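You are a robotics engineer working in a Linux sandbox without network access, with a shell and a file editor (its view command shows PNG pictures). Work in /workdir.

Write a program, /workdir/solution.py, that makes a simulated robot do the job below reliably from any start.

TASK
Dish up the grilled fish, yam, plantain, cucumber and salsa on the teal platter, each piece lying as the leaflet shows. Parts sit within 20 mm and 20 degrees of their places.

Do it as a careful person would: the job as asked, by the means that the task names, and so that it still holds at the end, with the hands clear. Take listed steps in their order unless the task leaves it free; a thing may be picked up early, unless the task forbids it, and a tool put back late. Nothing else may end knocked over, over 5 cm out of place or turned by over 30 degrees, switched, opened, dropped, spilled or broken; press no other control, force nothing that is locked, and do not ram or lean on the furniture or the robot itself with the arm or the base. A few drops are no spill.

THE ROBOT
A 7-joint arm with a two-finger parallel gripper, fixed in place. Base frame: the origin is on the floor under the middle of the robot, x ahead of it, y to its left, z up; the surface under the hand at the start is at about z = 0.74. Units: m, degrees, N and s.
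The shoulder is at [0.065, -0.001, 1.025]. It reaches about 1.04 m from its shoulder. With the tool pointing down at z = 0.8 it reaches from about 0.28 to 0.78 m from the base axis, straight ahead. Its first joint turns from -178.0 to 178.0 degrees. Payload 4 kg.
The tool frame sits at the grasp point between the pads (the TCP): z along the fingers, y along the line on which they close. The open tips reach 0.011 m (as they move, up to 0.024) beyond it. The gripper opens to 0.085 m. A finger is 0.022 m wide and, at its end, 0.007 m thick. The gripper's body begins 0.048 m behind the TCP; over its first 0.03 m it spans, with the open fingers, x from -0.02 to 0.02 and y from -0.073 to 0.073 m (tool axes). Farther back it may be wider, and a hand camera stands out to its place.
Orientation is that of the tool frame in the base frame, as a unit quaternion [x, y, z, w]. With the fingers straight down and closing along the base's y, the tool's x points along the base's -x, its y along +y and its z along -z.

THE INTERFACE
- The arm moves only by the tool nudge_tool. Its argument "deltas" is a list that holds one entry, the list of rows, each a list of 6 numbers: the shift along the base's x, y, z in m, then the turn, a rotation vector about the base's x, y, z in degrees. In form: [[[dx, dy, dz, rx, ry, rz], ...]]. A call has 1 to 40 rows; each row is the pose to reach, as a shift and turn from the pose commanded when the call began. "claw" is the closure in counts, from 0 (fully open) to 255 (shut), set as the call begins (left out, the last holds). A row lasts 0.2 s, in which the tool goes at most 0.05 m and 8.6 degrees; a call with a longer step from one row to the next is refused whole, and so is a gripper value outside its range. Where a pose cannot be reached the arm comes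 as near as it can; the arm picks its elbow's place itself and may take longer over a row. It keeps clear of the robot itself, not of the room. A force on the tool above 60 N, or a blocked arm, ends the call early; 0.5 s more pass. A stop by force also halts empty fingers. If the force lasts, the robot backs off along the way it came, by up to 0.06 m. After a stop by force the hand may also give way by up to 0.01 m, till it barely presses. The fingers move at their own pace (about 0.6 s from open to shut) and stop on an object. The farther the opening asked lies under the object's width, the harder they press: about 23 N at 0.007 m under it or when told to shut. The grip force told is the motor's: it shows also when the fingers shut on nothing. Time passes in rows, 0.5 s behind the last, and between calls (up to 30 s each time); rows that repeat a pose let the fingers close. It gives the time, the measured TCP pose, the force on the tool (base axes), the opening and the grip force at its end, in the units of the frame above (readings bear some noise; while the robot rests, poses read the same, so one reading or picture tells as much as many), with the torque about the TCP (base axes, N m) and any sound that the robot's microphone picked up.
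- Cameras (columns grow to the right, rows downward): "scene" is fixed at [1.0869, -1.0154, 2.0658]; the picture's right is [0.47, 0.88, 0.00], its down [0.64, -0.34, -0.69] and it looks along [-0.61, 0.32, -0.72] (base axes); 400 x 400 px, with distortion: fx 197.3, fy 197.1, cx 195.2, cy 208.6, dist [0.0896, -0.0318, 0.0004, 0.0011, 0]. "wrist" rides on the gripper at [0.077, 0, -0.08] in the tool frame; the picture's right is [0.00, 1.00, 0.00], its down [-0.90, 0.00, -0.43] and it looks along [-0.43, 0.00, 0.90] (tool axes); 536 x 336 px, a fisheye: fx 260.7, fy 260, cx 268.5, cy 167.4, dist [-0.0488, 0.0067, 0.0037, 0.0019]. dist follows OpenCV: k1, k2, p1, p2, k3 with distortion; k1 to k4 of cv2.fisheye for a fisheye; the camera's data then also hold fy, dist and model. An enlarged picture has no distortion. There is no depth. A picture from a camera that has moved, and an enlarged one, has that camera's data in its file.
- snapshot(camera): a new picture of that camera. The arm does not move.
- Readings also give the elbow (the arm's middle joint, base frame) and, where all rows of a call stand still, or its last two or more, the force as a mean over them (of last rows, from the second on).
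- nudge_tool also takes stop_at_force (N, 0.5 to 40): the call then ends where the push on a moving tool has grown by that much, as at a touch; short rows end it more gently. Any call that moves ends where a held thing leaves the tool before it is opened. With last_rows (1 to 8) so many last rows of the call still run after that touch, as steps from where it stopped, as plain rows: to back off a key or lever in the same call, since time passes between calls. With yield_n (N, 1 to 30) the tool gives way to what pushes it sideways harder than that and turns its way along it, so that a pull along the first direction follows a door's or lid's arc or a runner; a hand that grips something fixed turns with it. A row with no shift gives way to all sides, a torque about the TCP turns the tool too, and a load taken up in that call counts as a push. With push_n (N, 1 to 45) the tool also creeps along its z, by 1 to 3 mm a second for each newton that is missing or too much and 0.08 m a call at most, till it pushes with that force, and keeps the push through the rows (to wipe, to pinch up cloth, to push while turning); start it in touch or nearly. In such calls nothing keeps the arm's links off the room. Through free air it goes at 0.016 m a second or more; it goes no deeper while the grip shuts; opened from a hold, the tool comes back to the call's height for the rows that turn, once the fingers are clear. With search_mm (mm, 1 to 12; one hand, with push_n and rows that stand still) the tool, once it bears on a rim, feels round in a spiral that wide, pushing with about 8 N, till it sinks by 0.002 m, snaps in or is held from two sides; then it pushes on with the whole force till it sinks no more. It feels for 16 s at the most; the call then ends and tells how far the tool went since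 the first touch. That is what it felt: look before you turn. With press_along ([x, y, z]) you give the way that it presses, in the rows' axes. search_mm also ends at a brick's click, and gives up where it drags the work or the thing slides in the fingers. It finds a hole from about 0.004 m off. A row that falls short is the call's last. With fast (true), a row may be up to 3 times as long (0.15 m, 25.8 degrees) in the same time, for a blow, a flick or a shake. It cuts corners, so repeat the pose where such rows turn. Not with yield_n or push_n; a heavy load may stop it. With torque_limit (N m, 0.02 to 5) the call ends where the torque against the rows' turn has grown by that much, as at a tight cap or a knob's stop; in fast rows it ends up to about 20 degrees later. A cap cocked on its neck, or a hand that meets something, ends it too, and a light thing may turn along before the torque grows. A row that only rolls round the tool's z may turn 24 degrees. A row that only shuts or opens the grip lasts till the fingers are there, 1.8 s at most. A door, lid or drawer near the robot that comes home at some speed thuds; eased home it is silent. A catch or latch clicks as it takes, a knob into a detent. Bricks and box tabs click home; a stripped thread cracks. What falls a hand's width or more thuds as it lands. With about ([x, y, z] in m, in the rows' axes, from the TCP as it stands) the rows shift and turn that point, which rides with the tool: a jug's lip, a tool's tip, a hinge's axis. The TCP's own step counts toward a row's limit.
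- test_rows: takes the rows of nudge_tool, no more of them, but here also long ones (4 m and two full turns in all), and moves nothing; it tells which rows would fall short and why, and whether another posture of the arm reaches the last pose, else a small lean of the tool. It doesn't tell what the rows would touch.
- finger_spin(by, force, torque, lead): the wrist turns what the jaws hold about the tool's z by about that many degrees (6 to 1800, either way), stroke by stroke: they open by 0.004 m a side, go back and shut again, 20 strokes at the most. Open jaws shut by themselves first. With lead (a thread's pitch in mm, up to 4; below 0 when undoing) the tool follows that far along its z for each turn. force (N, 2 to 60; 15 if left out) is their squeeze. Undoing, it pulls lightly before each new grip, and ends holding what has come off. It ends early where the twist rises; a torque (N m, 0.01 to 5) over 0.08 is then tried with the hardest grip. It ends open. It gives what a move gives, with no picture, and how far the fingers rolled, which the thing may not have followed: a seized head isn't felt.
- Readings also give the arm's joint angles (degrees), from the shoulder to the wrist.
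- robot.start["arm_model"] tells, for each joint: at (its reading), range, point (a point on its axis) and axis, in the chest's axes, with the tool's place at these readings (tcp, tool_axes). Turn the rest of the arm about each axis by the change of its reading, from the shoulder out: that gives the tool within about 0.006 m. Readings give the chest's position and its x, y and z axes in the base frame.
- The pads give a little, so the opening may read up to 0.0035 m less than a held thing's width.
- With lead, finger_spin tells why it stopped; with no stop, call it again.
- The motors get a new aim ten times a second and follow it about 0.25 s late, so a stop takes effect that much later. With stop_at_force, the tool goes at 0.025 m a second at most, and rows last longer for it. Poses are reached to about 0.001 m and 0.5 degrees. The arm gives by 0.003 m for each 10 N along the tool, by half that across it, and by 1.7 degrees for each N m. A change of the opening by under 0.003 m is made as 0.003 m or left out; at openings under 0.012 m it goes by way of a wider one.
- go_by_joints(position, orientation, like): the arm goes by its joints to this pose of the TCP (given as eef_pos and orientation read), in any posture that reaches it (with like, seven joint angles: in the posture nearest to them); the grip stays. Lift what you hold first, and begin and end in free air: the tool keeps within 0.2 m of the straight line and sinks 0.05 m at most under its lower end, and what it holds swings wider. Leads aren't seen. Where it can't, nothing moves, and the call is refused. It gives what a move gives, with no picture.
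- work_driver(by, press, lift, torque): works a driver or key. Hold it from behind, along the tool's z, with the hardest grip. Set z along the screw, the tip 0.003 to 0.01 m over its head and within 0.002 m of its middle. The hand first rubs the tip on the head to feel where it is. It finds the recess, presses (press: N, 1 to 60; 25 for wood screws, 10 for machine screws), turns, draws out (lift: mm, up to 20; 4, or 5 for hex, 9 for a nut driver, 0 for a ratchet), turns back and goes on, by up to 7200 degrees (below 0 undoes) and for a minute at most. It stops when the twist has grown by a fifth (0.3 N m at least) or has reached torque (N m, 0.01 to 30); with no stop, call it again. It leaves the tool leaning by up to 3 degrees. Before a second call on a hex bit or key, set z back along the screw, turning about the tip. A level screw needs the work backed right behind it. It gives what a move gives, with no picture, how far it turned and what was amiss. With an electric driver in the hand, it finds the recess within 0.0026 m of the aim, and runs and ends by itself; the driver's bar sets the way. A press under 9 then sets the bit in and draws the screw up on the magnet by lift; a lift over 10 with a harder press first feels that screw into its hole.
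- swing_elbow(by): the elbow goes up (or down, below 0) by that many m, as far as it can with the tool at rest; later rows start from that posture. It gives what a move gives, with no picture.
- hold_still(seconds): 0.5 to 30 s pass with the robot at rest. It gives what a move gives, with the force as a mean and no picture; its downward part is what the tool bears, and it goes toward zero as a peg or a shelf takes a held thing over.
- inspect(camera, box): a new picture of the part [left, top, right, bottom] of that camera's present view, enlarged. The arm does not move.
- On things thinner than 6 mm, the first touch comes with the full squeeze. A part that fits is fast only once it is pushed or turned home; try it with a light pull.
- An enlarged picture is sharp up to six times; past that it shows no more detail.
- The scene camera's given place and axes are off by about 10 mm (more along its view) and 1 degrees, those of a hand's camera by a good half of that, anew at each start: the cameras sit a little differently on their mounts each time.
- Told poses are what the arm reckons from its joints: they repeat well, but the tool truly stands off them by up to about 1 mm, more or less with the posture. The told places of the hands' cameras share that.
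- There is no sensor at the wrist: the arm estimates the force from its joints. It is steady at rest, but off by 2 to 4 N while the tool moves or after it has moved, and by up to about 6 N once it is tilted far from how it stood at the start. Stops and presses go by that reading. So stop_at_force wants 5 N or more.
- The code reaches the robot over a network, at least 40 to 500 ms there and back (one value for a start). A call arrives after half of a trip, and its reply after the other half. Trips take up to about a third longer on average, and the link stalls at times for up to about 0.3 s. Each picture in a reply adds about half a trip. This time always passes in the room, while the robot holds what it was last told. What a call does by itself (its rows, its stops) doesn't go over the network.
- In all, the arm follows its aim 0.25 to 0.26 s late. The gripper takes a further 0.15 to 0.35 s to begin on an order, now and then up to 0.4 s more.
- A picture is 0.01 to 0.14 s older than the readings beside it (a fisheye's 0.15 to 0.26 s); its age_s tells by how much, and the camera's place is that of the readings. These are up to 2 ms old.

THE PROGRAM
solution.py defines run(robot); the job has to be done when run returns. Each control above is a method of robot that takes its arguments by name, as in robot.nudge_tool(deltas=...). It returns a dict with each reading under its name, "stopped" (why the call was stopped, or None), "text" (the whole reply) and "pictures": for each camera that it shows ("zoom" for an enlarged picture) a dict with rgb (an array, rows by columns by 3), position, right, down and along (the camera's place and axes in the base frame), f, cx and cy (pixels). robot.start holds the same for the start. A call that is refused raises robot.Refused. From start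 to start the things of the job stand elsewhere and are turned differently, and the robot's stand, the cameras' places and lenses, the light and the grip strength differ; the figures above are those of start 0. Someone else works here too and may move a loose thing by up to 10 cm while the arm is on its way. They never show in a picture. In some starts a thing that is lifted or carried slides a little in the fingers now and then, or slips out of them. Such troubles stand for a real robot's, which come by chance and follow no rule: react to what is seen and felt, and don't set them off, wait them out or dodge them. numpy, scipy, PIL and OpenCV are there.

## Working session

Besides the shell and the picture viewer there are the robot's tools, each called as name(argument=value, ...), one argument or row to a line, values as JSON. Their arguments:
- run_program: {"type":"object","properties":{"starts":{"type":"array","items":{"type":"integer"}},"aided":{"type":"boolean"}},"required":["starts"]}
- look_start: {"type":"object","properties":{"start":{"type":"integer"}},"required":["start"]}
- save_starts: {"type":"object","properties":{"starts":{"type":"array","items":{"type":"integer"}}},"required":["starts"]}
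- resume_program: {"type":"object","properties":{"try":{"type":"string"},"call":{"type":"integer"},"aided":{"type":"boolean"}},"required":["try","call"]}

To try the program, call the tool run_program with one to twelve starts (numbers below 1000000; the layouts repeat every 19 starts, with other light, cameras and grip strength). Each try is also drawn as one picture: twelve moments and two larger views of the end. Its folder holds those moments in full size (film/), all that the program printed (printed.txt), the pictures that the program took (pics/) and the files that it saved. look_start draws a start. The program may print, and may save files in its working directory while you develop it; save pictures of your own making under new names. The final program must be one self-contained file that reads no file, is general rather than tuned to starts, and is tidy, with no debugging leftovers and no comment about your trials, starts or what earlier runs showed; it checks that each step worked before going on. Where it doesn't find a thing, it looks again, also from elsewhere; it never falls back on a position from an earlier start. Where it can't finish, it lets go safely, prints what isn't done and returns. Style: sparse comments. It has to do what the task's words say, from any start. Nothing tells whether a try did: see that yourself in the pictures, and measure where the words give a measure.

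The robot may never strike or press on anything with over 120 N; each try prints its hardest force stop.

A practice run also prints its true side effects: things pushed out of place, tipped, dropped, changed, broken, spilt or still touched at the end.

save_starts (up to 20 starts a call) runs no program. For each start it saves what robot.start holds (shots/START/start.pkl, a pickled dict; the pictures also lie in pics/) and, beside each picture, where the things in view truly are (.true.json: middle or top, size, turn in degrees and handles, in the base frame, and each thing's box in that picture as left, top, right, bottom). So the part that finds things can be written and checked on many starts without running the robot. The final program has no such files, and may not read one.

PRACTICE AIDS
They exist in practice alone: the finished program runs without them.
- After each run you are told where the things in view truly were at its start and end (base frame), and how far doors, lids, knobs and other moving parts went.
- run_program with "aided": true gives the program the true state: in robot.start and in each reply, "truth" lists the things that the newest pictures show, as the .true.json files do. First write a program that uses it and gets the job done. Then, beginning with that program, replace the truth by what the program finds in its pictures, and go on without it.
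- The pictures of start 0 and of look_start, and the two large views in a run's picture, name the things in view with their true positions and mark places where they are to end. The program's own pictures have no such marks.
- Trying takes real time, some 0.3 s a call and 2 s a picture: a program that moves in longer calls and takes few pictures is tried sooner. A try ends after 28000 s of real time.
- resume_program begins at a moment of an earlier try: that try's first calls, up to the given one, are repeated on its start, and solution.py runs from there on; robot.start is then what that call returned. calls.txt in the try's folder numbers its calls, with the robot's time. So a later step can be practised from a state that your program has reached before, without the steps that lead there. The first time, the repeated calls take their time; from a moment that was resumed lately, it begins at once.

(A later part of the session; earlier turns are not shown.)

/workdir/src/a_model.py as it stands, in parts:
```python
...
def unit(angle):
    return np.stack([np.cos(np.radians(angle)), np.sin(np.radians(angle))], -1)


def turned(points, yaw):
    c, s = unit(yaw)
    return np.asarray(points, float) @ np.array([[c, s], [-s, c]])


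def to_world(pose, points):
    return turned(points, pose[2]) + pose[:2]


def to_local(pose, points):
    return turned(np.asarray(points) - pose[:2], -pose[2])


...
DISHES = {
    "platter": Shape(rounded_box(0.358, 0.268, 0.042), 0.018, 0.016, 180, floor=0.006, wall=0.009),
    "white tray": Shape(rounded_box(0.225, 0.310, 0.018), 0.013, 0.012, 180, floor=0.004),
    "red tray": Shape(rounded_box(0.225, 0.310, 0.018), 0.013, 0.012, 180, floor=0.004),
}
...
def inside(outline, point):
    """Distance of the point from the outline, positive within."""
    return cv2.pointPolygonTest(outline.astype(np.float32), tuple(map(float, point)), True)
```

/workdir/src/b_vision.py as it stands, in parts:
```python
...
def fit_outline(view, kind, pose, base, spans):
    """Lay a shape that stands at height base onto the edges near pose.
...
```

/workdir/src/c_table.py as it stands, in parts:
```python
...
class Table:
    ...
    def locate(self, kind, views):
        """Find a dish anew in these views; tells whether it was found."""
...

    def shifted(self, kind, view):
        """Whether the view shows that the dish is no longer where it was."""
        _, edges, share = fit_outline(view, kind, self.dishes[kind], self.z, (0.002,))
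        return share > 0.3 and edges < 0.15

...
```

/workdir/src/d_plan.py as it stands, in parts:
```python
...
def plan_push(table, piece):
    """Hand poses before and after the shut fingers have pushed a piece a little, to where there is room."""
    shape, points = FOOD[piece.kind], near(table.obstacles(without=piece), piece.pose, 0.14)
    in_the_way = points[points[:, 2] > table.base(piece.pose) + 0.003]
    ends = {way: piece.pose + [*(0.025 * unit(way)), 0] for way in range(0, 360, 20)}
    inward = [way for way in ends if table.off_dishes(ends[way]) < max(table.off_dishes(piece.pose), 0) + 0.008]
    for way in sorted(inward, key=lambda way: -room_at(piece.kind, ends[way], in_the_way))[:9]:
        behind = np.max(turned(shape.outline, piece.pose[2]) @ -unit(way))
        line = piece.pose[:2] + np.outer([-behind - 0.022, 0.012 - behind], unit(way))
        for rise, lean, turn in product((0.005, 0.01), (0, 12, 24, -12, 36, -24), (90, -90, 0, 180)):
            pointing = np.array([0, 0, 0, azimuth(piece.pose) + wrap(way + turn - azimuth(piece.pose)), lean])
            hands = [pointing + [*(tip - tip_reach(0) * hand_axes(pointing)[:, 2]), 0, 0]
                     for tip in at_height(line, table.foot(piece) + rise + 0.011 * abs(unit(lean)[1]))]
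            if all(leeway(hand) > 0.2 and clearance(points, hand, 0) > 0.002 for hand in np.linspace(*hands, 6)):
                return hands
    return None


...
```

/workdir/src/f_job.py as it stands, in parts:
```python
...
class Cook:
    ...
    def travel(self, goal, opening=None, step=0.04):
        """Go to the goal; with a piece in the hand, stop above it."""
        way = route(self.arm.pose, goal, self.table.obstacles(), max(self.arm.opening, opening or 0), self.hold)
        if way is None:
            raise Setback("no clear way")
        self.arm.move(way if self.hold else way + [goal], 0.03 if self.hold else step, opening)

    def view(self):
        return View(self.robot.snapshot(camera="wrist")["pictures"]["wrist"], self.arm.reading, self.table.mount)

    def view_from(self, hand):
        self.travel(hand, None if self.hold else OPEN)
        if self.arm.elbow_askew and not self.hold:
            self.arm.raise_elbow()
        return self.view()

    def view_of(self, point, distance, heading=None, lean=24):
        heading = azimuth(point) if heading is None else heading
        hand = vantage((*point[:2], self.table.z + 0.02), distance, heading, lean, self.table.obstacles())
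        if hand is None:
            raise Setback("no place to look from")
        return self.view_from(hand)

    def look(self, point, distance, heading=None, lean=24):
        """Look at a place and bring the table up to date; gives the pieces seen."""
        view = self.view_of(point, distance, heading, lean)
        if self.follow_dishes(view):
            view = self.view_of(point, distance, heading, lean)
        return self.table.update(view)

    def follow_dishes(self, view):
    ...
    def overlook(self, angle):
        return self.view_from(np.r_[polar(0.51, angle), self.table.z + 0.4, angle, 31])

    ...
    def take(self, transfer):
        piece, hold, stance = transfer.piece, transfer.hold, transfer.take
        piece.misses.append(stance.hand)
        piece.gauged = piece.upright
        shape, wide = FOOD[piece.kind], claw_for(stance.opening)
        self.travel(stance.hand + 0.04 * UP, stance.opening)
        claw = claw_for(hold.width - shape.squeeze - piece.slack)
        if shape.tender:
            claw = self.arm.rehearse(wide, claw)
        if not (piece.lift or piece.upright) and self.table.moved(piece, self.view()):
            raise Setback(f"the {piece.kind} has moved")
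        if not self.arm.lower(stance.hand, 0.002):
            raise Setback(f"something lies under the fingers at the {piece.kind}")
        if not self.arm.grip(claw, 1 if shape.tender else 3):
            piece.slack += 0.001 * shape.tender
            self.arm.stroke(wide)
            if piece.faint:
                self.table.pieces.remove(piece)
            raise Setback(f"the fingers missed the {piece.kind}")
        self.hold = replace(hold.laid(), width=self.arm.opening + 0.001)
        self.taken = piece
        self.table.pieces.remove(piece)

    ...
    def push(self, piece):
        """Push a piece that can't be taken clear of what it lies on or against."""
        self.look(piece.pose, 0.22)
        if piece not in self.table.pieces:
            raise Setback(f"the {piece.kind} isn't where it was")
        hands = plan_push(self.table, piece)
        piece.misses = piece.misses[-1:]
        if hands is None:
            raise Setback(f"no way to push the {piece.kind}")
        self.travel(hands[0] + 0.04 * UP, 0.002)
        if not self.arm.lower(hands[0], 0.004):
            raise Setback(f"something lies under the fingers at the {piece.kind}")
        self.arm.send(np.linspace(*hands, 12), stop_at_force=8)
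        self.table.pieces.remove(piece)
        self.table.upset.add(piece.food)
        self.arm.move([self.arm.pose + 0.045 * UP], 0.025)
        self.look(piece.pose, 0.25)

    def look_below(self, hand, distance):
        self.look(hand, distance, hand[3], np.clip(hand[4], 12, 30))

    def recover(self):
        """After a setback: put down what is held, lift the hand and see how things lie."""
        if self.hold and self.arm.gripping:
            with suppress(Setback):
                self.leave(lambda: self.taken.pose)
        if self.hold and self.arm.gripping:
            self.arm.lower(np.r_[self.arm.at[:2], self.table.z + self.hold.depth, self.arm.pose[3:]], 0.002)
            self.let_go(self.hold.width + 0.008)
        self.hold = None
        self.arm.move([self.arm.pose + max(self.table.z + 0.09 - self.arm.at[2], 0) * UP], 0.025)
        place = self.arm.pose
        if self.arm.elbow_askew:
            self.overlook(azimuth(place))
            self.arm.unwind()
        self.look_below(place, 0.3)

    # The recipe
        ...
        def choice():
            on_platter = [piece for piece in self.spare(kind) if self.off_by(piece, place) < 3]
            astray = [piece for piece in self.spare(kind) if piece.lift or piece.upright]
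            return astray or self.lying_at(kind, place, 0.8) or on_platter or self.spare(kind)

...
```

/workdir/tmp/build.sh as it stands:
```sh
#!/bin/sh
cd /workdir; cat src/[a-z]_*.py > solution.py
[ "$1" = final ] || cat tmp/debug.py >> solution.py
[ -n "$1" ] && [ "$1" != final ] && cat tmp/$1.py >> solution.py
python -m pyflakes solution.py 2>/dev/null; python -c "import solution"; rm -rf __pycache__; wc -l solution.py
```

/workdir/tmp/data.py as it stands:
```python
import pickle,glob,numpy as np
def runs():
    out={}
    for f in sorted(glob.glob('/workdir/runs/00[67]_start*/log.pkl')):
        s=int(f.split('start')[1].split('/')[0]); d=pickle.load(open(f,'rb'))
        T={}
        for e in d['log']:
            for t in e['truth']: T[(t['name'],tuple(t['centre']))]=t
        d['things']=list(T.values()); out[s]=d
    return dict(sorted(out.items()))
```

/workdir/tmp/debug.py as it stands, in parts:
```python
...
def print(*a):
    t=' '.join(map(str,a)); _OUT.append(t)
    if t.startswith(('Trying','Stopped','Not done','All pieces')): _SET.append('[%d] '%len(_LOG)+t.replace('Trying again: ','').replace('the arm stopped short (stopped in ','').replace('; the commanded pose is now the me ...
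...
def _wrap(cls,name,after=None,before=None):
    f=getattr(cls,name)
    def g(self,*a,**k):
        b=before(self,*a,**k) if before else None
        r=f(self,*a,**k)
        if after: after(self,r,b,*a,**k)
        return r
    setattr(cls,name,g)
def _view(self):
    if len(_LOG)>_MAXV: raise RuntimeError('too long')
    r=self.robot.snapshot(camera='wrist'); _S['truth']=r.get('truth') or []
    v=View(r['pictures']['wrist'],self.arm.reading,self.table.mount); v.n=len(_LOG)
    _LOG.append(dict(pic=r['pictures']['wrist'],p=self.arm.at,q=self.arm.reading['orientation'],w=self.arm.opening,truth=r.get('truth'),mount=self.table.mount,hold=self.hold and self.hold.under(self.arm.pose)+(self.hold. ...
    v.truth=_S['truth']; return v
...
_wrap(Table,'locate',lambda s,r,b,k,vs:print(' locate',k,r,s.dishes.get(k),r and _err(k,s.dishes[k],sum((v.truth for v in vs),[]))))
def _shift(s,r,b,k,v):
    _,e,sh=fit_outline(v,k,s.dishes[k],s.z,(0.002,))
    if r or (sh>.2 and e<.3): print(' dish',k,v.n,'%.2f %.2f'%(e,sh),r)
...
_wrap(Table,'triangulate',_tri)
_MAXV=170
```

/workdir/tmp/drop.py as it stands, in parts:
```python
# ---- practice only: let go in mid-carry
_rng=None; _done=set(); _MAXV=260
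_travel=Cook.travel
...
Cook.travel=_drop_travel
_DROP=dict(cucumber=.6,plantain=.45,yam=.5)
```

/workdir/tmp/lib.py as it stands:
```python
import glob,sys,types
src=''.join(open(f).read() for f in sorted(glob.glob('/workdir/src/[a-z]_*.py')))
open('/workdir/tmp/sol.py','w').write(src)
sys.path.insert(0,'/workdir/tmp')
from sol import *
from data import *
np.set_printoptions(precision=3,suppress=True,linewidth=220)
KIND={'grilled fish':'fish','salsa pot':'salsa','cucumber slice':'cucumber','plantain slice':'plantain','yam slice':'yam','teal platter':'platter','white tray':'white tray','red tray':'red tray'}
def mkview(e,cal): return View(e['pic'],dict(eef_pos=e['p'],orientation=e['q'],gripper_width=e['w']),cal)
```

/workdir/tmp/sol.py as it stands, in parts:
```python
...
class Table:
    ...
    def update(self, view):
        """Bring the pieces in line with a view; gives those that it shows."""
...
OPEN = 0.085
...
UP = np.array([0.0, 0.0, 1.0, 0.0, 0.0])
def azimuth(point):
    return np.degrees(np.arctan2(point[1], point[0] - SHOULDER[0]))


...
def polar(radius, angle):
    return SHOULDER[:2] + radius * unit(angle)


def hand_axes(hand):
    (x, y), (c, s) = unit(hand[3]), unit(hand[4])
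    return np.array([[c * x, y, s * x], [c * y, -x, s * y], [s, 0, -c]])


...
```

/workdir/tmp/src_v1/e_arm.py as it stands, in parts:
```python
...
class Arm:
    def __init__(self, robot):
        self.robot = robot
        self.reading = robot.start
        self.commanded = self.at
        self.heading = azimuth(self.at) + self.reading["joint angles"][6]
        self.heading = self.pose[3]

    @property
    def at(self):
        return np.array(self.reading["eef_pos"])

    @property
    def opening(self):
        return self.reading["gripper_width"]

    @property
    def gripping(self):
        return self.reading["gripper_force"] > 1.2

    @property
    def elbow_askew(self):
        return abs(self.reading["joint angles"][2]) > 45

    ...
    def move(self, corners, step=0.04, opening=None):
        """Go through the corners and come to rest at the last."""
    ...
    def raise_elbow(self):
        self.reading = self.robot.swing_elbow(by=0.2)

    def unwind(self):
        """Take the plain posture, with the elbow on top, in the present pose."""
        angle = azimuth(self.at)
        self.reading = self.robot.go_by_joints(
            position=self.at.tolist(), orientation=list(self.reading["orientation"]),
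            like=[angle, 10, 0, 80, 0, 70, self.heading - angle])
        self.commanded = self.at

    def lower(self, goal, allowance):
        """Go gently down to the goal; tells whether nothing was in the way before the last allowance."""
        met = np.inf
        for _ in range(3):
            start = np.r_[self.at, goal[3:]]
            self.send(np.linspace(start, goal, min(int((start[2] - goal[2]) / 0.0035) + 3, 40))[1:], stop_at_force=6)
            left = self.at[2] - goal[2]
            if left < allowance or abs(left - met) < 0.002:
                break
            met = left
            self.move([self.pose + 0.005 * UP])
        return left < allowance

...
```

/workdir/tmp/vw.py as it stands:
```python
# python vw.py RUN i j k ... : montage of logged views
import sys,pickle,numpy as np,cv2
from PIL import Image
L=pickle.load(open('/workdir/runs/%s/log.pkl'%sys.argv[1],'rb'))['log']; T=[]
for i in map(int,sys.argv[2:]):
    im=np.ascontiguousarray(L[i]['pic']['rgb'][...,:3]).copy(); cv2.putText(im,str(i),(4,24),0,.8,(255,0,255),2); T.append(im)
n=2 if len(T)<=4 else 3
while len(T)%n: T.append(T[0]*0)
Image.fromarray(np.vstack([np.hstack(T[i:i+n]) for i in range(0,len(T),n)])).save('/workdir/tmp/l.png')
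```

View /workdir/tmp/l.png

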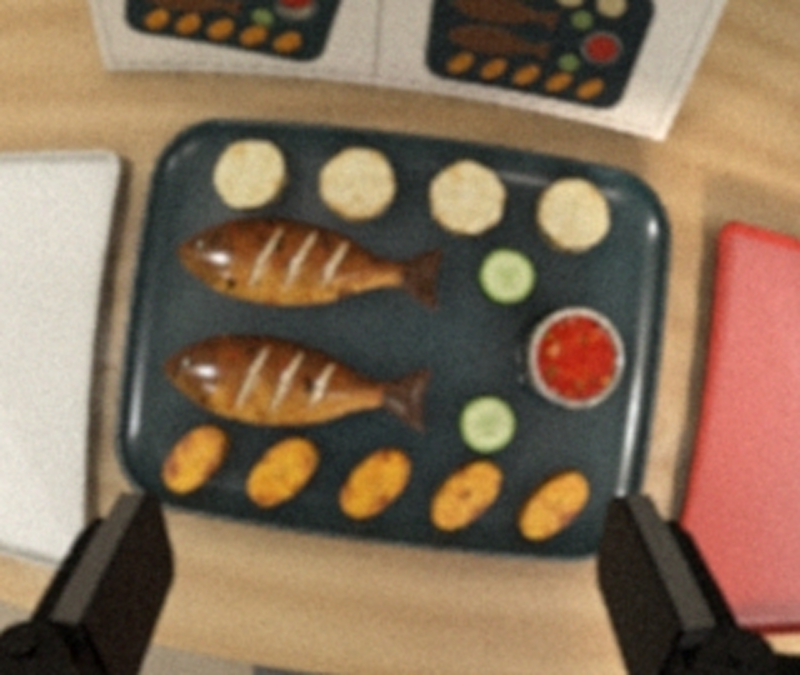

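```bash
cd /workdir; r=048_start0; n=$(grep -n " view 54" runs/$r/dbg.txt | head -1 | cut -d: -f1); head -n $n runs/$r/dbg.txt | grep -v "stroke\|dish " | cut -c1-200 | tail -14; head -c 600 runs/$r/calls.txt; echo; for r in runs/04[0-8]*/dbg.txt; do echo $r $(grep -c " elbow" $r) $(grep "SHORT" $r | grep -vc "left the tool"); done | tr '\n' ';' | sed 's/runs.//g; s/.dbg.txt//g'; echo; grep -h -B4 -m1 "SHORT.*None" runs/048_start0/dbg.txt runs/047_start1/dbg.txt | cut -c1-200;  grep -h " elbow" runs/04[0-8]*/dbg.txt | awk 'NR%6==0' | head -24 | tr '\n' ';'
```

```text
 tri plantain False 1 lift 0.0 1/2 true lift -1.2 T0
 elbow [47.8, 50.2, -48.4] [71.8, 38.9, -12.5]
 view 50 n=14 p1/1 y2 p2/0 y2
 tri plantain True 2 lift -0.0 2/0 true lift -1.2 T0
 elbow [107.1, 69.7, 82.5] [107.1, 69.6, 82.4]
 view 51 n=14 p1/1 y2 p2/-4 p0/1 p1/1 p1/0
TAKE t=503 plantain [ 0.1911  0.5969 46.227 ] cost 1.8 hold [0. 0. 0.] 0 0.0 hand [ 0.1911  0.5969  0.7729 46.227   0.    ] open 0.0490
 hover 52 plantain False e0.74 sh1.00 d0.7 err 1/1 1/2
 lower True [-0.4242 -0.1321  0.018 ] False
 held w0.0288 F8.4
 lower True [-0.0553  0.0715  4.618 ] True
 letgo F8.6 w0.0288 [ 0.2848  0.3905  0.7785  5.8447 -0.1027]
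 elbow [107.9, 92.1, 128.3] [107.9, 92.1, 128.2]
 view 54 n=14 p1/2 f2/-0 p1/1 y1
1 2.1 s nudge_tool
2 7.3 s nudge_tool
3 7.4 s snapshot
4 12.1 s nudge_tool
5 12.1 s snapshot
6 15.4 s nudge_tool
7 15.5 s snapshot
8 19.8 s nudge_tool
9 19.8 s snapshot
10 26.9 s nudge_tool
11 26.9 s snapshot
12 53.5 s nudge_tool
13 53.5 s snapshot
14 60.3 s nudge_tool
15 60.4 s snapshot
16 67.0 s nudge_tool
17 67.1 s snapshot
18 101.1 s nudge_tool
19 101.1 s snapshot
20 110.0 s nudge_tool
21 110.1 s snapshot
22 113.8 s nudge_tool
23 115.0 s nudge_tool
24 116.3 s nudge_tool
25 117.5 s nudge_tool
26 118.9 s nudge_tool
27 119.9 s nudge_tool
28 121.1 s nudge_tool
29 122.2 s nudge_tool
30 123.4 s 
040_start10 0 8;040_start14 2 0;040_start5 1 0;040_start7 4 0;040_start8 1 0;040_start9 1 0;041_start10 53 12;041_start11 7 0;041_start12 2 0;041_start13 3 0;041_start8 2 0;045_start15 6 0;045_start16 3 0;047_start0 39 9;047_start1 356 437;047_start3 111 100;048_start0 32 49;048_start1 13 4;048_start3 7 0;
 dish white tray 24 0.09 0.20 False
 view 24 n=14 s2 c2 f2/0
 view 25 n=14 c2 c2
TAKE t=286 cucumber [0.6365 0.0474 0.    ] cost 3.7 hold [-0.0076  0.      0.    ] -24 2.7 hand [  0.6414   0.0532   0.7748  50.     -24.    ] open 0.0540
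 SHORT [  0.6294   0.0504   0.8208  39.5942 -13.3819] [  0.6414   0.0532   0.8148  50.     -24.    ] [-14.6, 85.7, -98.7, 58.6, -90.1, -113.0, 175.2] None
--
  stroke 49 68.7 -0.3 F0.0 dt1.8
 view 25 n=14 s1
 view 26 n=14 c1 c2
TAKE t=300 cucumber [ 0.6473 -0.0133  0.    ] cost 3.7 hold [-0.0076  0.      0.    ] -24 2.7 hand [  0.6522  -0.0074   0.7751  50.     -24.    ] open 0.0540
 SHORT [ 0.6369 -0.009   0.8233 35.0672 -9.6869] [  0.6522  -0.0074   0.8151  50.     -24.    ] [-22.8, 85.1, -98.9, 62.0, -90.7, -109.8, 175.3] None
 elbow [69.7, 29.9, 50.5] [60.2, 26.2, 36.1]; elbow [-9.5, 37.2, -47.6] [4.7, 30.7, -24.3]; elbow [42.8, 13.9, -54.7] [53.9, 10.8, -39.9]; elbow [-43.4, 19.7, -75.1] [-31.1, 11.5, -55.0]; elbow [47.2, 12.5, -48.8] [71.2, 8.5, -19.5]; elbow [61.6, 12.8, -57.8] [61.6, 12.8, -57.8]; elbow [-43.3, 20.5, -75.7] [-33.8, 12.9, -58.8]; elbow [44.7, 12.8, -51.6] [64.4, 9.0, -27.2]; elbow [62.1, 12.2, -56.7] [62.1, 12.2, -56.7]; elbow [-43.4, 20.1, -74.6] [-30.2, 11.5, -53.3]; elbow [45.2, 10.9, -56.5] [45.1, 10.9, -56.5]; elbow [44.6, 53.3, -70.4] [77.7, 33.4, -3.2]; elbow [-49.7, 12.3, -63.3] [-34.1, 8.0, -41.7]; elbow [87.4, 7.8, 59.8] [87.4, 7.9, 59.8]; elbow [52.8, 27.5, 46.3] [34.1, 23.3, 18.7]; elbow [-26.3, 58.2, -62.2] [-8.6, 42.0, -31.6]; elbow [81.7, 41.1, 47.3] [68.5, 35.9, 23.9]; elbow [101.1, 81.2, 117.3] [101.1, 81.2, 117.3]; elbow [46.4, 78.6, 104.3] [46.5, 77.5, 101.6]; elbow [88.3, 33.2, 64.7] [68.2, 23.5, 32.8]; elbow [-22.8, 85.1, -98.9] [-22.8, 85.0, -98.8]; elbow [-26.6, 65.3, -63.3] [-5.9, 51.1, -5.8]; elbow [93.6, 85.0, 116.9] [94.8, 82.4, 112.8]; elbow [16.3, 53.9, -45.9] [33.2, 45.7, -11.0];
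```

```bash
cd /workdir; python - <<'E'
p='src/e_arm.py'; s=open(p).read()
s=s.replace('''    @property
    def pose(self):''','''    @property
    def wound_up(self):
        """Whether the elbow hangs low or the wrist has flipped over."""
        _, shoulder, upper_arm, _, forearm, wrist, _ = self.reading["joint angles"]
        return (shoulder > 55 and abs(upper_arm) > 55) or wrist < -45 or (wrist < 0 and abs(forearm) > 75)

    @property
    def pose(self):''')
a=s.index('    def unwind('); b=s.index('    def lower(')
s=s[:a]+'''    def unwind(self, hand):
        """Go by the joints to this pose, in the plain posture with the elbow on top."""
        angle = azimuth(hand)
        with suppress(self.robot.Refused):
            self.reading = self.robot.go_by_joints(
                position=hand[:3].tolist(), orientation=Rotation.from_matrix(hand_axes(hand)).as_quat().tolist(),
                like=[angle, 10, 0, 80, 0, 70, hand[3] - angle])
            self.commanded, self.heading = self.at, hand[3]

'''+s[b:]
open(p,'w').write(s)
p='src/f_job.py'; s=open(p).read()
a=s.index('    def view_from('); b=s.index('    def view_of(')
s=s[:a]+'''    def view_from(self, hand):
        if not self.hold:
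            self.straighten()
        self.travel(hand, None if self.hold else OPEN)
        return self.view()

    def straighten(self):
        """Bring the elbow back on top; if the arm has wound itself up, do that high over the table."""
        if self.arm.elbow_askew:
            self.arm.raise_elbow()
        if self.arm.wound_up:
            high = self.high_pose(azimuth(self.arm.at))
            with suppress(Setback):
                self.travel(high)
            self.arm.unwind(high)

    def high_pose(self, angle):
        return np.r_[polar(0.51, angle), self.table.z + 0.4, angle, 31]

'''+s[b:]
s=s.replace("return self.view_from(np.r_[polar(0.51, angle), self.table.z + 0.4, angle, 31])","return self.view_from(self.high_pose(angle))")
s=s.replace('''        self.arm.move([self.arm.pose + max(self.table.z + 0.09 - self.arm.at[2], 0) * UP], 0.025)
        place = self.arm.pose
        if self.arm.elbow_askew:
            self.overlook(azimuth(place))
            self.arm.unwind()
        self.look_below(place, 0.3)
''','''        self.arm.move([self.arm.pose + max(self.table.z + 0.09 - self.arm.at[2], 0) * UP], 0.025)
        self.look_below(self.arm.pose, 0.3)
''')
s=s.replace('''        self.travel(stance.hand + 0.04 * UP, stance.opening)
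        claw''','''        self.straighten()
        self.travel(stance.hand + 0.04 * UP, stance.opening)
        claw''')
s=s.replace('''        self.travel(hands[0] + 0.04 * UP, 0.002)
''','''        self.straighten()
        self.travel(hands[0] + 0.04 * UP, 0.002)
''')
open(p,'w').write(s)
p='tmp/debug.py'; s=open(p).read()
s=s.replace("upset=set(self.table.upset)))","upset=set(self.table.upset),j=self.arm.reading['joint angles']))")
s=s.replace("_MAXV=170","_wrap(Arm,'unwind',lambda s,r,b,h:(print(' UNWIND',b,s.reading['joint angles'],s.reading['stopped']),_SET.append('[%d] unwind'%len(_LOG))),lambda s,h:(s.reading['joint angles'],s.pose))\n_MAXV=170")
open(p,'w').write(s)
E
cat > tmp/shift.py <<'E'

# ---- practice only: falsify the belief, as if a dish had been moved
_MAXV=170; _rng=np.random.default_rng(); _n=[0]; _travel=Cook.travel; _when=set()
def _shift_travel(self,goal,opening=None,step=0.04):
    t=self.table
    if not _when: _when.update(_rng.choice(np.arange(14,75),3,replace=False).tolist())
    _n[0]+=1
    if _n[0] in _when and np.linalg.norm(goal[:2]-self.arm.at[:2])<.05: _when.add(_n[0]+1)
    elif _n[0] in _when:
        kind=_rng.choice(['platter','platter',*t.dishes]); old=t.dishes[kind].copy(); d=_rng.uniform(.015,.07)
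        new=old+np.r_[d*unit(_rng.uniform(0,360)),_rng.uniform(-12,12)]
        for p in t.pieces:
            if inside(DISHES[kind].outline,to_local(old,p.pose[:2]))>0: p.pose=np.r_[to_world(new,to_local(old,p.pose[:2])),p.pose[2]+new[2]-old[2]]
        t.dishes[kind]=new; print('Trying SHIFT %s %.0f %s'%(kind[0],d*1e3,'held' if self.hold else ''))
    return _travel(self,goal,opening,step)
Cook.travel=_shift_travel
E
tmp/build.sh shift; sed -n '/def follow_dishes/,/def overlook/p;/def leave/,/def let_go/p' src/f_job.py
```

```text
1617 solution.py
    def follow_dishes(self, view):
        """Find again each dish that this view misses; tells whether there was one."""
        missed = [kind for kind in self.table.dishes if self.table.shifted(kind, view)]
        for kind in missed:
            self.find_again(kind)
        return bool(missed)

    def find_again(self, kind):
        old = self.table.dishes[kind]
        for distance, turn, lean in ((0.4, 0, 24), (0.45, 50, 12), (0.45, -50, 12), (0.5, 0, 42)):
            view = self.view_of(old, distance, azimuth(old) + turn, lean)
            if self.table.locate(kind, [view]):
                if not self.hold:
                    self.table.update(view)
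                return
        if kind == "platter":
            raise Setback("the platter isn't in sight")
        del self.table.dishes[kind]

    def overlook(self, angle):
    def leave(self, where):
        """Carry the piece to the pose that where() gives, and put it down there."""
        for _ in range(3):
            self.travel(self.stance_to_leave(where()).hand)
            if not self.table.shifted("platter", self.view()):
                break
            self.find_again("platter")
        stance = self.stance_to_leave(where())
        self.travel(stance.hand)
        if not self.arm.gripping:
            raise Setback(f"the {self.hold.kind} slipped out")
        if not self.arm.lower(stance.hand - 0.001 * UP, 0.008 + self.taken.lift):
            raise Setback(f"something lies under the {self.hold.kind}")
        self.let_go(stance.opening)

    def let_go(self, opening):
```

```bash
cd /workdir; python - <<'E'
p='src/f_job.py'; s=open(p).read()
s=s.replace('''            if self.table.locate(kind, [view]):
                if not self.hold:''','''            if self.table.locate(kind, [view]):
                self.table.carry_along(kind, old)
                if not self.hold:''')
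open(p,'w').write(s)
p='src/c_table.py'; s=open(p).read()
s=s.replace('''    def shifted(self, kind, view):''','''    def carry_along(self, kind, old):
        """Move the pieces on a dish with it, if it has plainly left its old pose."""
        new, outline = self.dishes[kind], DISHES[kind].outline
        if np.abs(to_world(new, outline) - to_world(old, outline)).max() > 0.008:
            for piece in self.pieces:
                place = to_local(old, piece.pose[:2])
                if inside(outline, place) > 0:
                    piece.pose = np.r_[to_world(new, place), piece.pose[2] + new[2] - old[2]]
                    piece.grain = np.inf

    def shifted(self, kind, view):''')
open(p,'w').write(s)
E
tmp/build.sh shift; python - <<'E'
import pickle,glob,numpy as np
for f in sorted(glob.glob('runs/0[34]*/log.pkl')):
    try: L=pickle.load(open(f,'rb'))['log']
    except Exception: continue
    P={}
    for e in L:
        for t in e.get('truth') or []:
            if 'slice' not in t['name'] and 'grilled' not in t['name'] and 'pot' not in t['name'] and 'centre' in t: P.setdefault(t['name'],[]).append(t['centre'][:2])
    m={k:round(float(np.ptp(v,axis=0).max()*1e3)) for k,v in P.items() if np.ptp(v,axis=0).max()>.004}
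    if m: print(f,m)
E
```

```text
1628 solution.py
runs/045_start15/log.pkl {'teal platter': 6}
runs/045_start16/log.pkl {'white tray': 8}
```

run_program(
  starts=[20,24,28],
  aided=true,
)

```text
start 20: the program ran to its end; ended at 819 s after 297 calls; force stops 0; side effects: none; picture: runs/049_start20/film.png
truly, at the start (base frame, m): teal platter middle [0.43, 0.302, 0.749], turned -37.0 degrees; grilled fish middle [0.719, 0.13, 0.755], turned -45.0 degrees; grilled fish middle [0.662, 0.073, 0.755], turned -45.0 degrees; yam slice middle [0.221, 0.583, 0.753], turned -82.0 degrees; yam slice middle [0.398, 0.651, 0.749], turned -119.0 degrees; yam slice middle [0.121, 0.676, 0.749], turned -125.0 degrees; yam slice middle [0.261, 0.507, 0.753], turned -31.0 degrees; plantain slice middle [0.113, 0.536, 0.752], turned 45.0 degrees; plantain slice middle [0.17, 0.498, 0.752], turned -42.0 degrees; plantain slice middle [0.201, 0.448, 0.752], turned 45.0 degrees; plantain slice middle [0.077, 0.46, 0.752], turned -125.0 degrees; plantain slice middle [0.136, 0.415, 0.752], turned -45.0 degrees; cucumber slice middle [0.646, -0.014, 0.752], turned -45.0 degrees; cucumber slice middle [0.615, -0.061, 0.752], turned 97.0 degrees; salsa pot middle [0.537, -0.009, 0.765], turned -22.0 degrees; fish platter leaflet middle [0.676, 0.461, 0.873], turned -46.0 degrees
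truly, at the end (base frame, m): teal platter middle [0.43, 0.302, 0.749], turned -37.0 degrees; grilled fish middle [0.358, 0.308, 0.757], turned -37.0 degrees; grilled fish middle [0.403, 0.369, 0.757], turned -37.0 degrees; yam slice middle [0.403, 0.441, 0.755], turned -88.0 degrees; yam slice middle [0.574, 0.314, 0.755], turned -146.0 degrees; yam slice middle [0.46, 0.399, 0.755], turned -163.0 degrees; yam slice middle [0.517, 0.356, 0.755], turned -65.0 degrees; plantain slice middle [0.469, 0.154, 0.754], turned 18.0 degrees; plantain slice middle [0.278, 0.296, 0.754], turned -166.0 degrees; plantain slice middle [0.374, 0.226, 0.754], turned 14.0 degrees; plantain slice middle [0.326, 0.261, 0.754], turned -164.0 degrees; plantain slice middle [0.422, 0.191, 0.754], turned -163.0 degrees; cucumber slice middle [0.512, 0.299, 0.754], turned 19.0 degrees; cucumber slice middle [0.453, 0.224, 0.754], turned 101.0 degrees; salsa pot middle [0.518, 0.235, 0.767], turned -20.0 degrees; fish platter leaflet middle [0.676, 0.461, 0.873], turned -46.0 degrees
[24] Trying SHIFT w 59 ; [32] Trying SHIFT p 55 held; [46] row 7: held thing left tool; [50] unwind; [59] Trying SHIFT p 51 held; [60] something lies under plantain; [86] All pieces lie on platter as leaflet shows.
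cpu 130 takes 17 TRUE f4/0 f5/0 s1 c1 c2 p2/-1 p1/1 p1/-1 p2/2 p2/3 y3 y4 y4 y4

start 24: the program ran to its end; ended at 698 s after 248 calls; force stops 0; side effects: none; picture: runs/049_start24/film.png
truly, at the start (base frame, m): teal platter middle [0.437, 0.404, 0.749], turned -45.0 degrees; grilled fish middle [0.754, 0.236, 0.755], turned -45.0 degrees; grilled fish middle [0.697, 0.179, 0.755], turned -45.0 degrees; yam slice middle [0.327, 0.8, 0.749], turned -103.0 degrees; yam slice middle [0.324, 0.666, 0.753], turned -45.0 degrees; yam slice middle [0.233, 0.757, 0.753], turned 134.0 degrees; yam slice middle [0.276, 0.618, 0.753], turned -45.0 degrees; plantain slice middle [0.148, 0.642, 0.752], turned 45.0 degrees; plantain slice middle [0.192, 0.598, 0.752], turned 45.0 degrees; plantain slice middle [0.236, 0.554, 0.752], turned 45.0 degrees; plantain slice middle [0.115, 0.578, 0.752], turned -45.0 degrees; plantain slice middle [0.191, 0.511, 0.752], turned -35.0 degrees; cucumber slice middle [0.682, 0.092, 0.752], turned -45.0 degrees; cucumber slice middle [0.648, 0.025, 0.752], turned -115.0 degrees; salsa pot middle [0.578, 0.145, 0.765], turned 177.0 degrees; red tray middle [0.68, 0.161, 0.746], turned -45.0 degrees
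truly, at the end (base frame, m): teal platter middle [0.437, 0.404, 0.749], turned -45.0 degrees; grilled fish middle [0.365, 0.42, 0.757], turned -45.0 degrees; grilled fish middle [0.42, 0.474, 0.757], turned -45.0 degrees; yam slice middle [0.529, 0.446, 0.755], turned -96.0 degrees; yam slice middle [0.479, 0.496, 0.755], turned -50.0 degrees; yam slice middle [0.578, 0.394, 0.755], turned 75.0 degrees; yam slice middle [0.428, 0.547, 0.755], turned -60.0 degrees; plantain slice middle [0.455, 0.253, 0.754], turned 8.0 degrees; plantain slice middle [0.288, 0.419, 0.754], turned 7.0 degrees; plantain slice middle [0.327, 0.378, 0.754], turned 7.0 degrees; plantain slice middle [0.411, 0.294, 0.754], turned -172.0 degrees; plantain slice middle [0.37, 0.336, 0.754], turned 7.0 degrees; cucumber slice middle [0.516, 0.39, 0.754], turned 27.0 degrees; cucumber slice middle [0.451, 0.324, 0.754], turned -115.0 degrees; salsa pot middle [0.515, 0.325, 0.767], turned -176.0 degrees
[20] Trying SHIFT p 42 ; [44] Trying SHIFT p 44 held; [56] Trying SHIFT p 28 ; [72] All pieces lie on platter as leaflet shows.
cpu 114 takes 14 TRUE f4/0 f6/0 s1 c1 c1 p2/0 p2/0 p2/0 p2/1 p2/1 y3 y3 y3 y1

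start 28: the program ran to its end; ended at 809 s after 315 calls; force stops 0; side effects: none; picture: runs/049_start28/film.png
truly, at the start (base frame, m): teal platter middle [0.481, 0.354, 0.749], turned -45.0 degrees; grilled fish middle [0.792, 0.2, 0.755], turned -45.0 degrees; grilled fish middle [0.736, 0.143, 0.755], turned -45.0 degrees; yam slice middle [0.296, 0.694, 0.753], turned -45.0 degrees; yam slice middle [0.395, 0.698, 0.749], turned 108.0 degrees; yam slice middle [0.355, 0.78, 0.749], turned -62.0 degrees; yam slice middle [0.311, 0.583, 0.753], turned -45.0 degrees; plantain slice middle [0.184, 0.607, 0.752], turned 45.0 degrees; plantain slice middle [0.194, 0.467, 0.752], turned -75.0 degrees; plantain slice middle [0.216, 0.38, 0.748], turned -54.0 degrees; plantain slice middle [0.245, 0.555, 0.752], turned 38.0 degrees; plantain slice middle [0.296, 0.523, 0.752], turned -48.0 degrees; salsa pot middle [0.594, 0.096, 0.765], turned 35.0 degrees; white tray middle [0.253, 0.588, 0.746], turned -45.0 degrees
truly, at the end (base frame, m): teal platter middle [0.481, 0.354, 0.749], turned -45.0 degrees; grilled fish middle [0.41, 0.37, 0.757], turned -45.0 degrees; grilled fish middle [0.466, 0.427, 0.757], turned -43.0 degrees; yam slice middle [0.521, 0.446, 0.755], turned -70.0 degrees; yam slice middle [0.572, 0.397, 0.755], turned 125.0 degrees; yam slice middle [0.621, 0.346, 0.755], turned -79.0 degrees; yam slice middle [0.471, 0.496, 0.755], turned -60.0 degrees; plantain slice middle [0.329, 0.37, 0.754], turned 7.0 degrees; plantain slice middle [0.496, 0.203, 0.754], turned -174.0 degrees; plantain slice middle [0.457, 0.245, 0.754], turned 3.0 degrees; plantain slice middle [0.413, 0.287, 0.754], turned 8.0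 degrees; plantain slice middle [0.37, 0.328, 0.754], turned -174.0 degrees; cucumber slice middle [0.561, 0.341, 0.754], turned -120.0 degrees; cucumber slice middle [0.493, 0.274, 0.754], turned 38.0 degrees; salsa pot middle [0.559, 0.276, 0.767], turned 30.0 degrees
[13] Trying SHIFT p 25 ; [15] Trying SHIFT p 47 held; [19] push; [24] push; [24] unwind; [86] All pieces lie on platter as leaflet shows.
cpu 149 takes 16 TRUE f8/2 f5/0 s1 c0 c1 p2/0 p3/-1 p2/1 p1/-4 p2/-1 y2 y2 y3 y2
```

```bash
cd /workdir; r=049_start28; n=$(grep -n "SHIFT p 25" runs/$r/dbg.txt | head -1 | cut -d: -f1); tail -n +$n runs/$r/dbg.txt | grep -v "stroke" | cut -c1-200 | head -42; r=049_start20; n=$(grep -n "SHIFT p 51" runs/$r/dbg.txt | head -1 | cut -d: -f1); tail -n +$n runs/$r/dbg.txt | grep -v "stroke" | cut -c1-200 | head -10; python tmp/vw.py 049_start28 16 17 18 19 20 24
```

```text
Trying SHIFT p 25 
 view 13 n=14 c3 f2/0
TAKE t=152 fish [  0.792    0.2016 315.2837] cost 12.5 hold [0.0186 0.     0.    ] 24 3.7 hand [  0.7789   0.2147   0.7716 -44.7163  24.    ] open 0.0700
 hover 14 fish False e0.76 sh0.86 d0.9 err 2/0 1/0
 lower True [-0.1561  0.0157 -0.1895] False
 held w0.0549 F5.0
Trying SHIFT p 47 held
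 dish platter 15 0.03 0.30 False
 lower True [-0.4032 -0.366   0.8105] False
 letgo F4.6 w0.0549 [  0.4319   0.3701   0.7734 -41.8265  23.899 ]
 dish platter 16 0.03 0.55 True
 locate platter True [  0.4803   0.3548 315.2423] 1/0
 view 17 n=14 c3 c3 f2/0 f1/0 p2/-2 y2 p2/1 y3 p2/0 s1 y3 GONE fish[  0.4095   0.3701 -44.6562]
 view 18 n=14 f1/0 f1/0
PUSH fish [  0.4467   0.3581 318.3196]
 view 19 n=14 f1/-0 f1/0 p1/5
 lower True [-0.2891  0.2045 -0.0162] False
 elbow [-0.5, 52.7, -47.1] [15.8, 43.9, -16.8]
 view 20 n=14 f1/0 f1/0 p1/4 p1/2 y1 p1/1
 view 21 n=14 f1/0 f1/1
 tri fish False 1 lift 0.0 1/1 true lift -1.2 T0
 view 22 n=14 f1/0 f2/-1 p1/1
 tri fish True 2 lift -0.0 1/0 true lift -1.2 T0
 elbow [-30.4, 56.4, -60.5] [0.8, 37.1, -12.2]
 view 23 n=14 f1/-0 f1/0
PUSH fish [  0.4466   0.358  318.3196]
 UNWIND ([74.6, 5.0, 39.0, 93.0, 173.6, -51.8, -174.0], array([ 0.4518,  0.3267,  1.1412, 39.9753, 31.3799])) [42.6, 5.2, 3.0, 91.7, -0.2, 52.1, 0.3] None
 view 24 n=14 f2/-0 f1/0 p1/4
 lower True [-0.3857  0.6012 -0.6162] False
 view 25 n=14 f1/0 f1/0 p1/4 p1/1 y1 p1/1
 view 26 n=14 f2/0 f1/1
 tri fish False 1 lift 0.0 1/1 true lift -1.2 T0
 view 27 n=14 f1/0 f2/-0
 tri fish True 2 lift -0.0 1/0 true lift -1.2 T0
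 elbow [111.7, 46.6, 52.3] [93.2, 37.8, 24.5]
 view 28 n=14 f1/-0 f1/0
TAKE t=319 fish [  0.4468   0.3575 318.3196] cost 22.4 hold [ -0.0116   0.     180.    ] 12 2.9 hand [  0.4382   0.3653   0.7727 138.3196  12.    ] open 0.0630
 elbow [-0.9, 63.9, -67.8] [23.3, 45.6, -10.4]
 hover 29 fish False e0.92 sh0.72 d1.1 err 1/0 2/0
 lower True [-0.2605 -0.4593 -0.2044] False
 held w0.0549 F3.5
 lower True [-0.169   0.5141  1.0956] True
Trying SHIFT p 51 held
 lower False [-0.6704  0.4613 17.6026] True
Trying again: something lies under the plantain
 lower True [0.439  0.0567 0.8026] False
 letgo F8.8 w0.0288 [ 0.6081  0.0393  0.773  44.0503  0.2352]
 dish platter 61 0.03 0.55 True
 locate platter True [  0.4307   0.3019 323.2384] 1/0
 view 62 n=14 c1 c1 s1 p0/-2 f1/0 p1/0 p1/1 f0/1 p1/3 y2 y1 y1 p1/2
 view 63 n=14 c2 p1/-1 c1 p1/-0 p2/0 s2
 view 64 n=14 p1/-3
```

View /workdir/tmp/l.png

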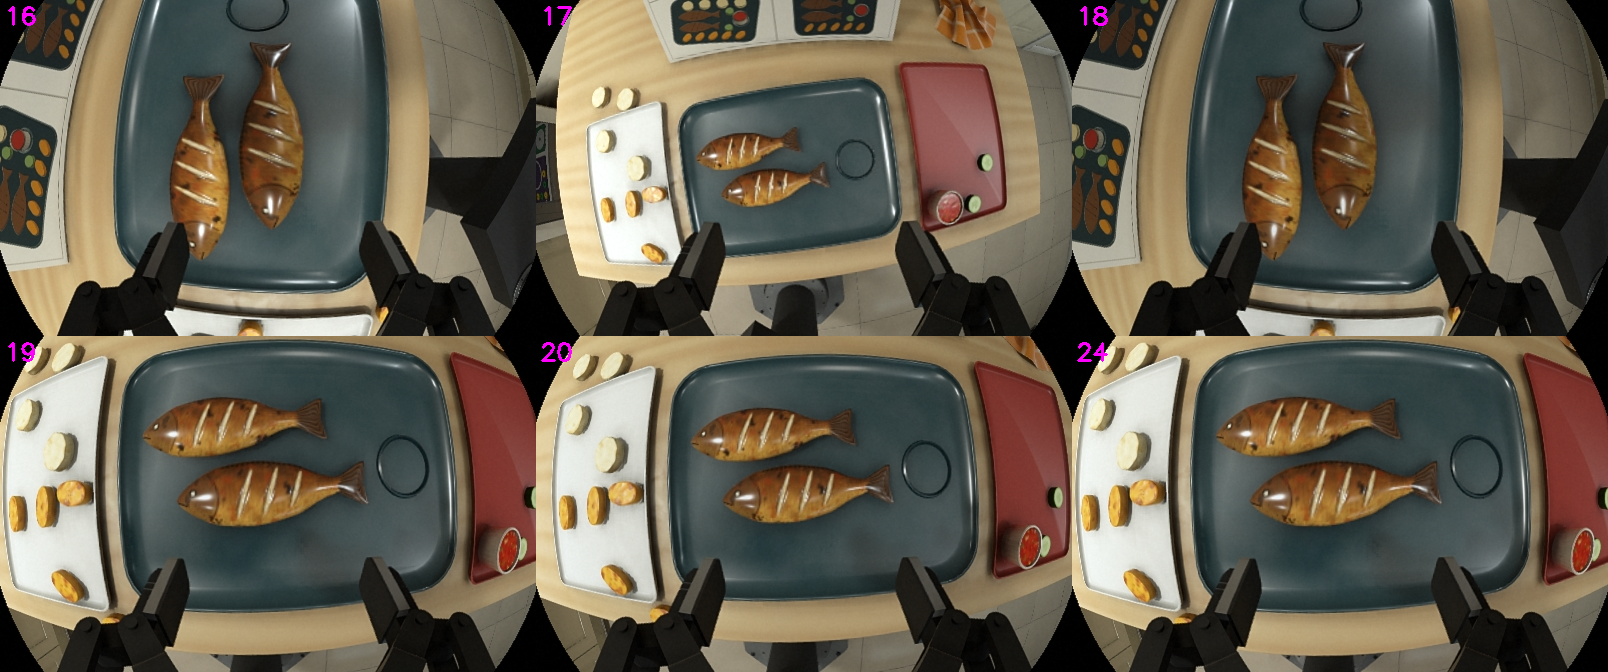

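```bash
cd /workdir/tmp; cat > e3.py <<'E'
from lib import *
import pickle,glob
rng=np.random.default_rng(0); A=[]; B=[]
for f in sorted(glob.glob('/workdir/runs/04[01458]*/log.pkl')):
    for n,e in enumerate(pickle.load(open(f,'rb'))['log'][:110]):
        if not e['hold'] or 'platter' not in e['dishes']: continue
        v=mkview(e,e['mount']); p=e['dishes']['platter']
        if np.linalg.norm(p[:2]-e['p'][:2])>.2: continue
        A.append(fit_outline(v,'platter',p,e['z'],(0.002,))[1:])
        B.append(fit_outline(v,'platter',p+np.r_[rng.uniform(.02,.08)*unit(rng.uniform(0,360)),rng.uniform(-10,10)],e['z'],(0.002,))[1:])
A,B=np.array(A),np.array(B); print(len(A),'share pct',np.percentile(A[:,1],[5,25,50,75]))
for lo,hi in ((0,.1),(.1,.15),(.15,.2),(.2,.3),(.3,1)):
    a=A[(A[:,1]>=lo)&(A[:,1]<hi),0]; b=B[(B[:,1]>=lo)&(B[:,1]<hi),0]
    print(lo,len(a),np.sort(a)[:4],'moved',len(b),np.percentile(b,[50,75,90]) if len(b) else '')
E
python e3.py
```

```text
193 share pct [0.161 0.276 0.327 0.413]
0 0 [] moved 2 [0. 0. 0.]
0.1 5 [0.601 0.606 0.608 0.644] moved 11 [0.055 0.097 0.166]
0.15 12 [0.302 0.55  0.563 0.593] moved 18 [0.079 0.144 0.169]
0.2 50 [0.501 0.512 0.53  0.534] moved 48 [0.105 0.155 0.23 ]
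0.3 126 [0.293 0.302 0.34  0.483] moved 114 [0.065 0.119 0.169]
```

```bash
cd /workdir; python - <<'E'
p='src/c_table.py'; s=open(p).read()
s=s.replace("def shifted(self, kind, view):","def shifted(self, kind, view, least_share=0.3):").replace("return share > 0.3 and edges < 0.15","return share > least_share and edges < 0.17")
open(p,'w').write(s)
p='src/f_job.py'; s=open(p).read()
s=s.replace('self.table.shifted("platter", self.view())','self.table.shifted("platter", self.view(), 0.1)')
open(p,'w').write(s)
p='src/d_plan.py'; s=open(p).read()
s=s.replace('''        behind = np.max(turned(shape.outline, piece.pose[2]) @ -unit(way))
''','''        along, across = turned(shape.outline, piece.pose[2] - way).T
        behind = -along[np.abs(across) < 0.014].min()
''')
open(p,'w').write(s)
p='tmp/debug.py'; s=open(p).read()
s=s.replace("def _shift(s,r,b,k,v):","def _shift(s,r,b,k,v,*a):")
open(p,'w').write(s)
p='tmp/drop.py'; s=open(p).read()
s=s.replace("_DROP=dict(cucumber=.6,plantain=.45,yam=.5)","_DROP=dict(fish=.55,salsa=.5,cucumber=.3,plantain=.3,yam=.3)").replace("_MAXV=260","_MAXV=220")
open(p,'w').write(s)
E
tmp/build.sh drop
```

```text
1632 solution.py
```

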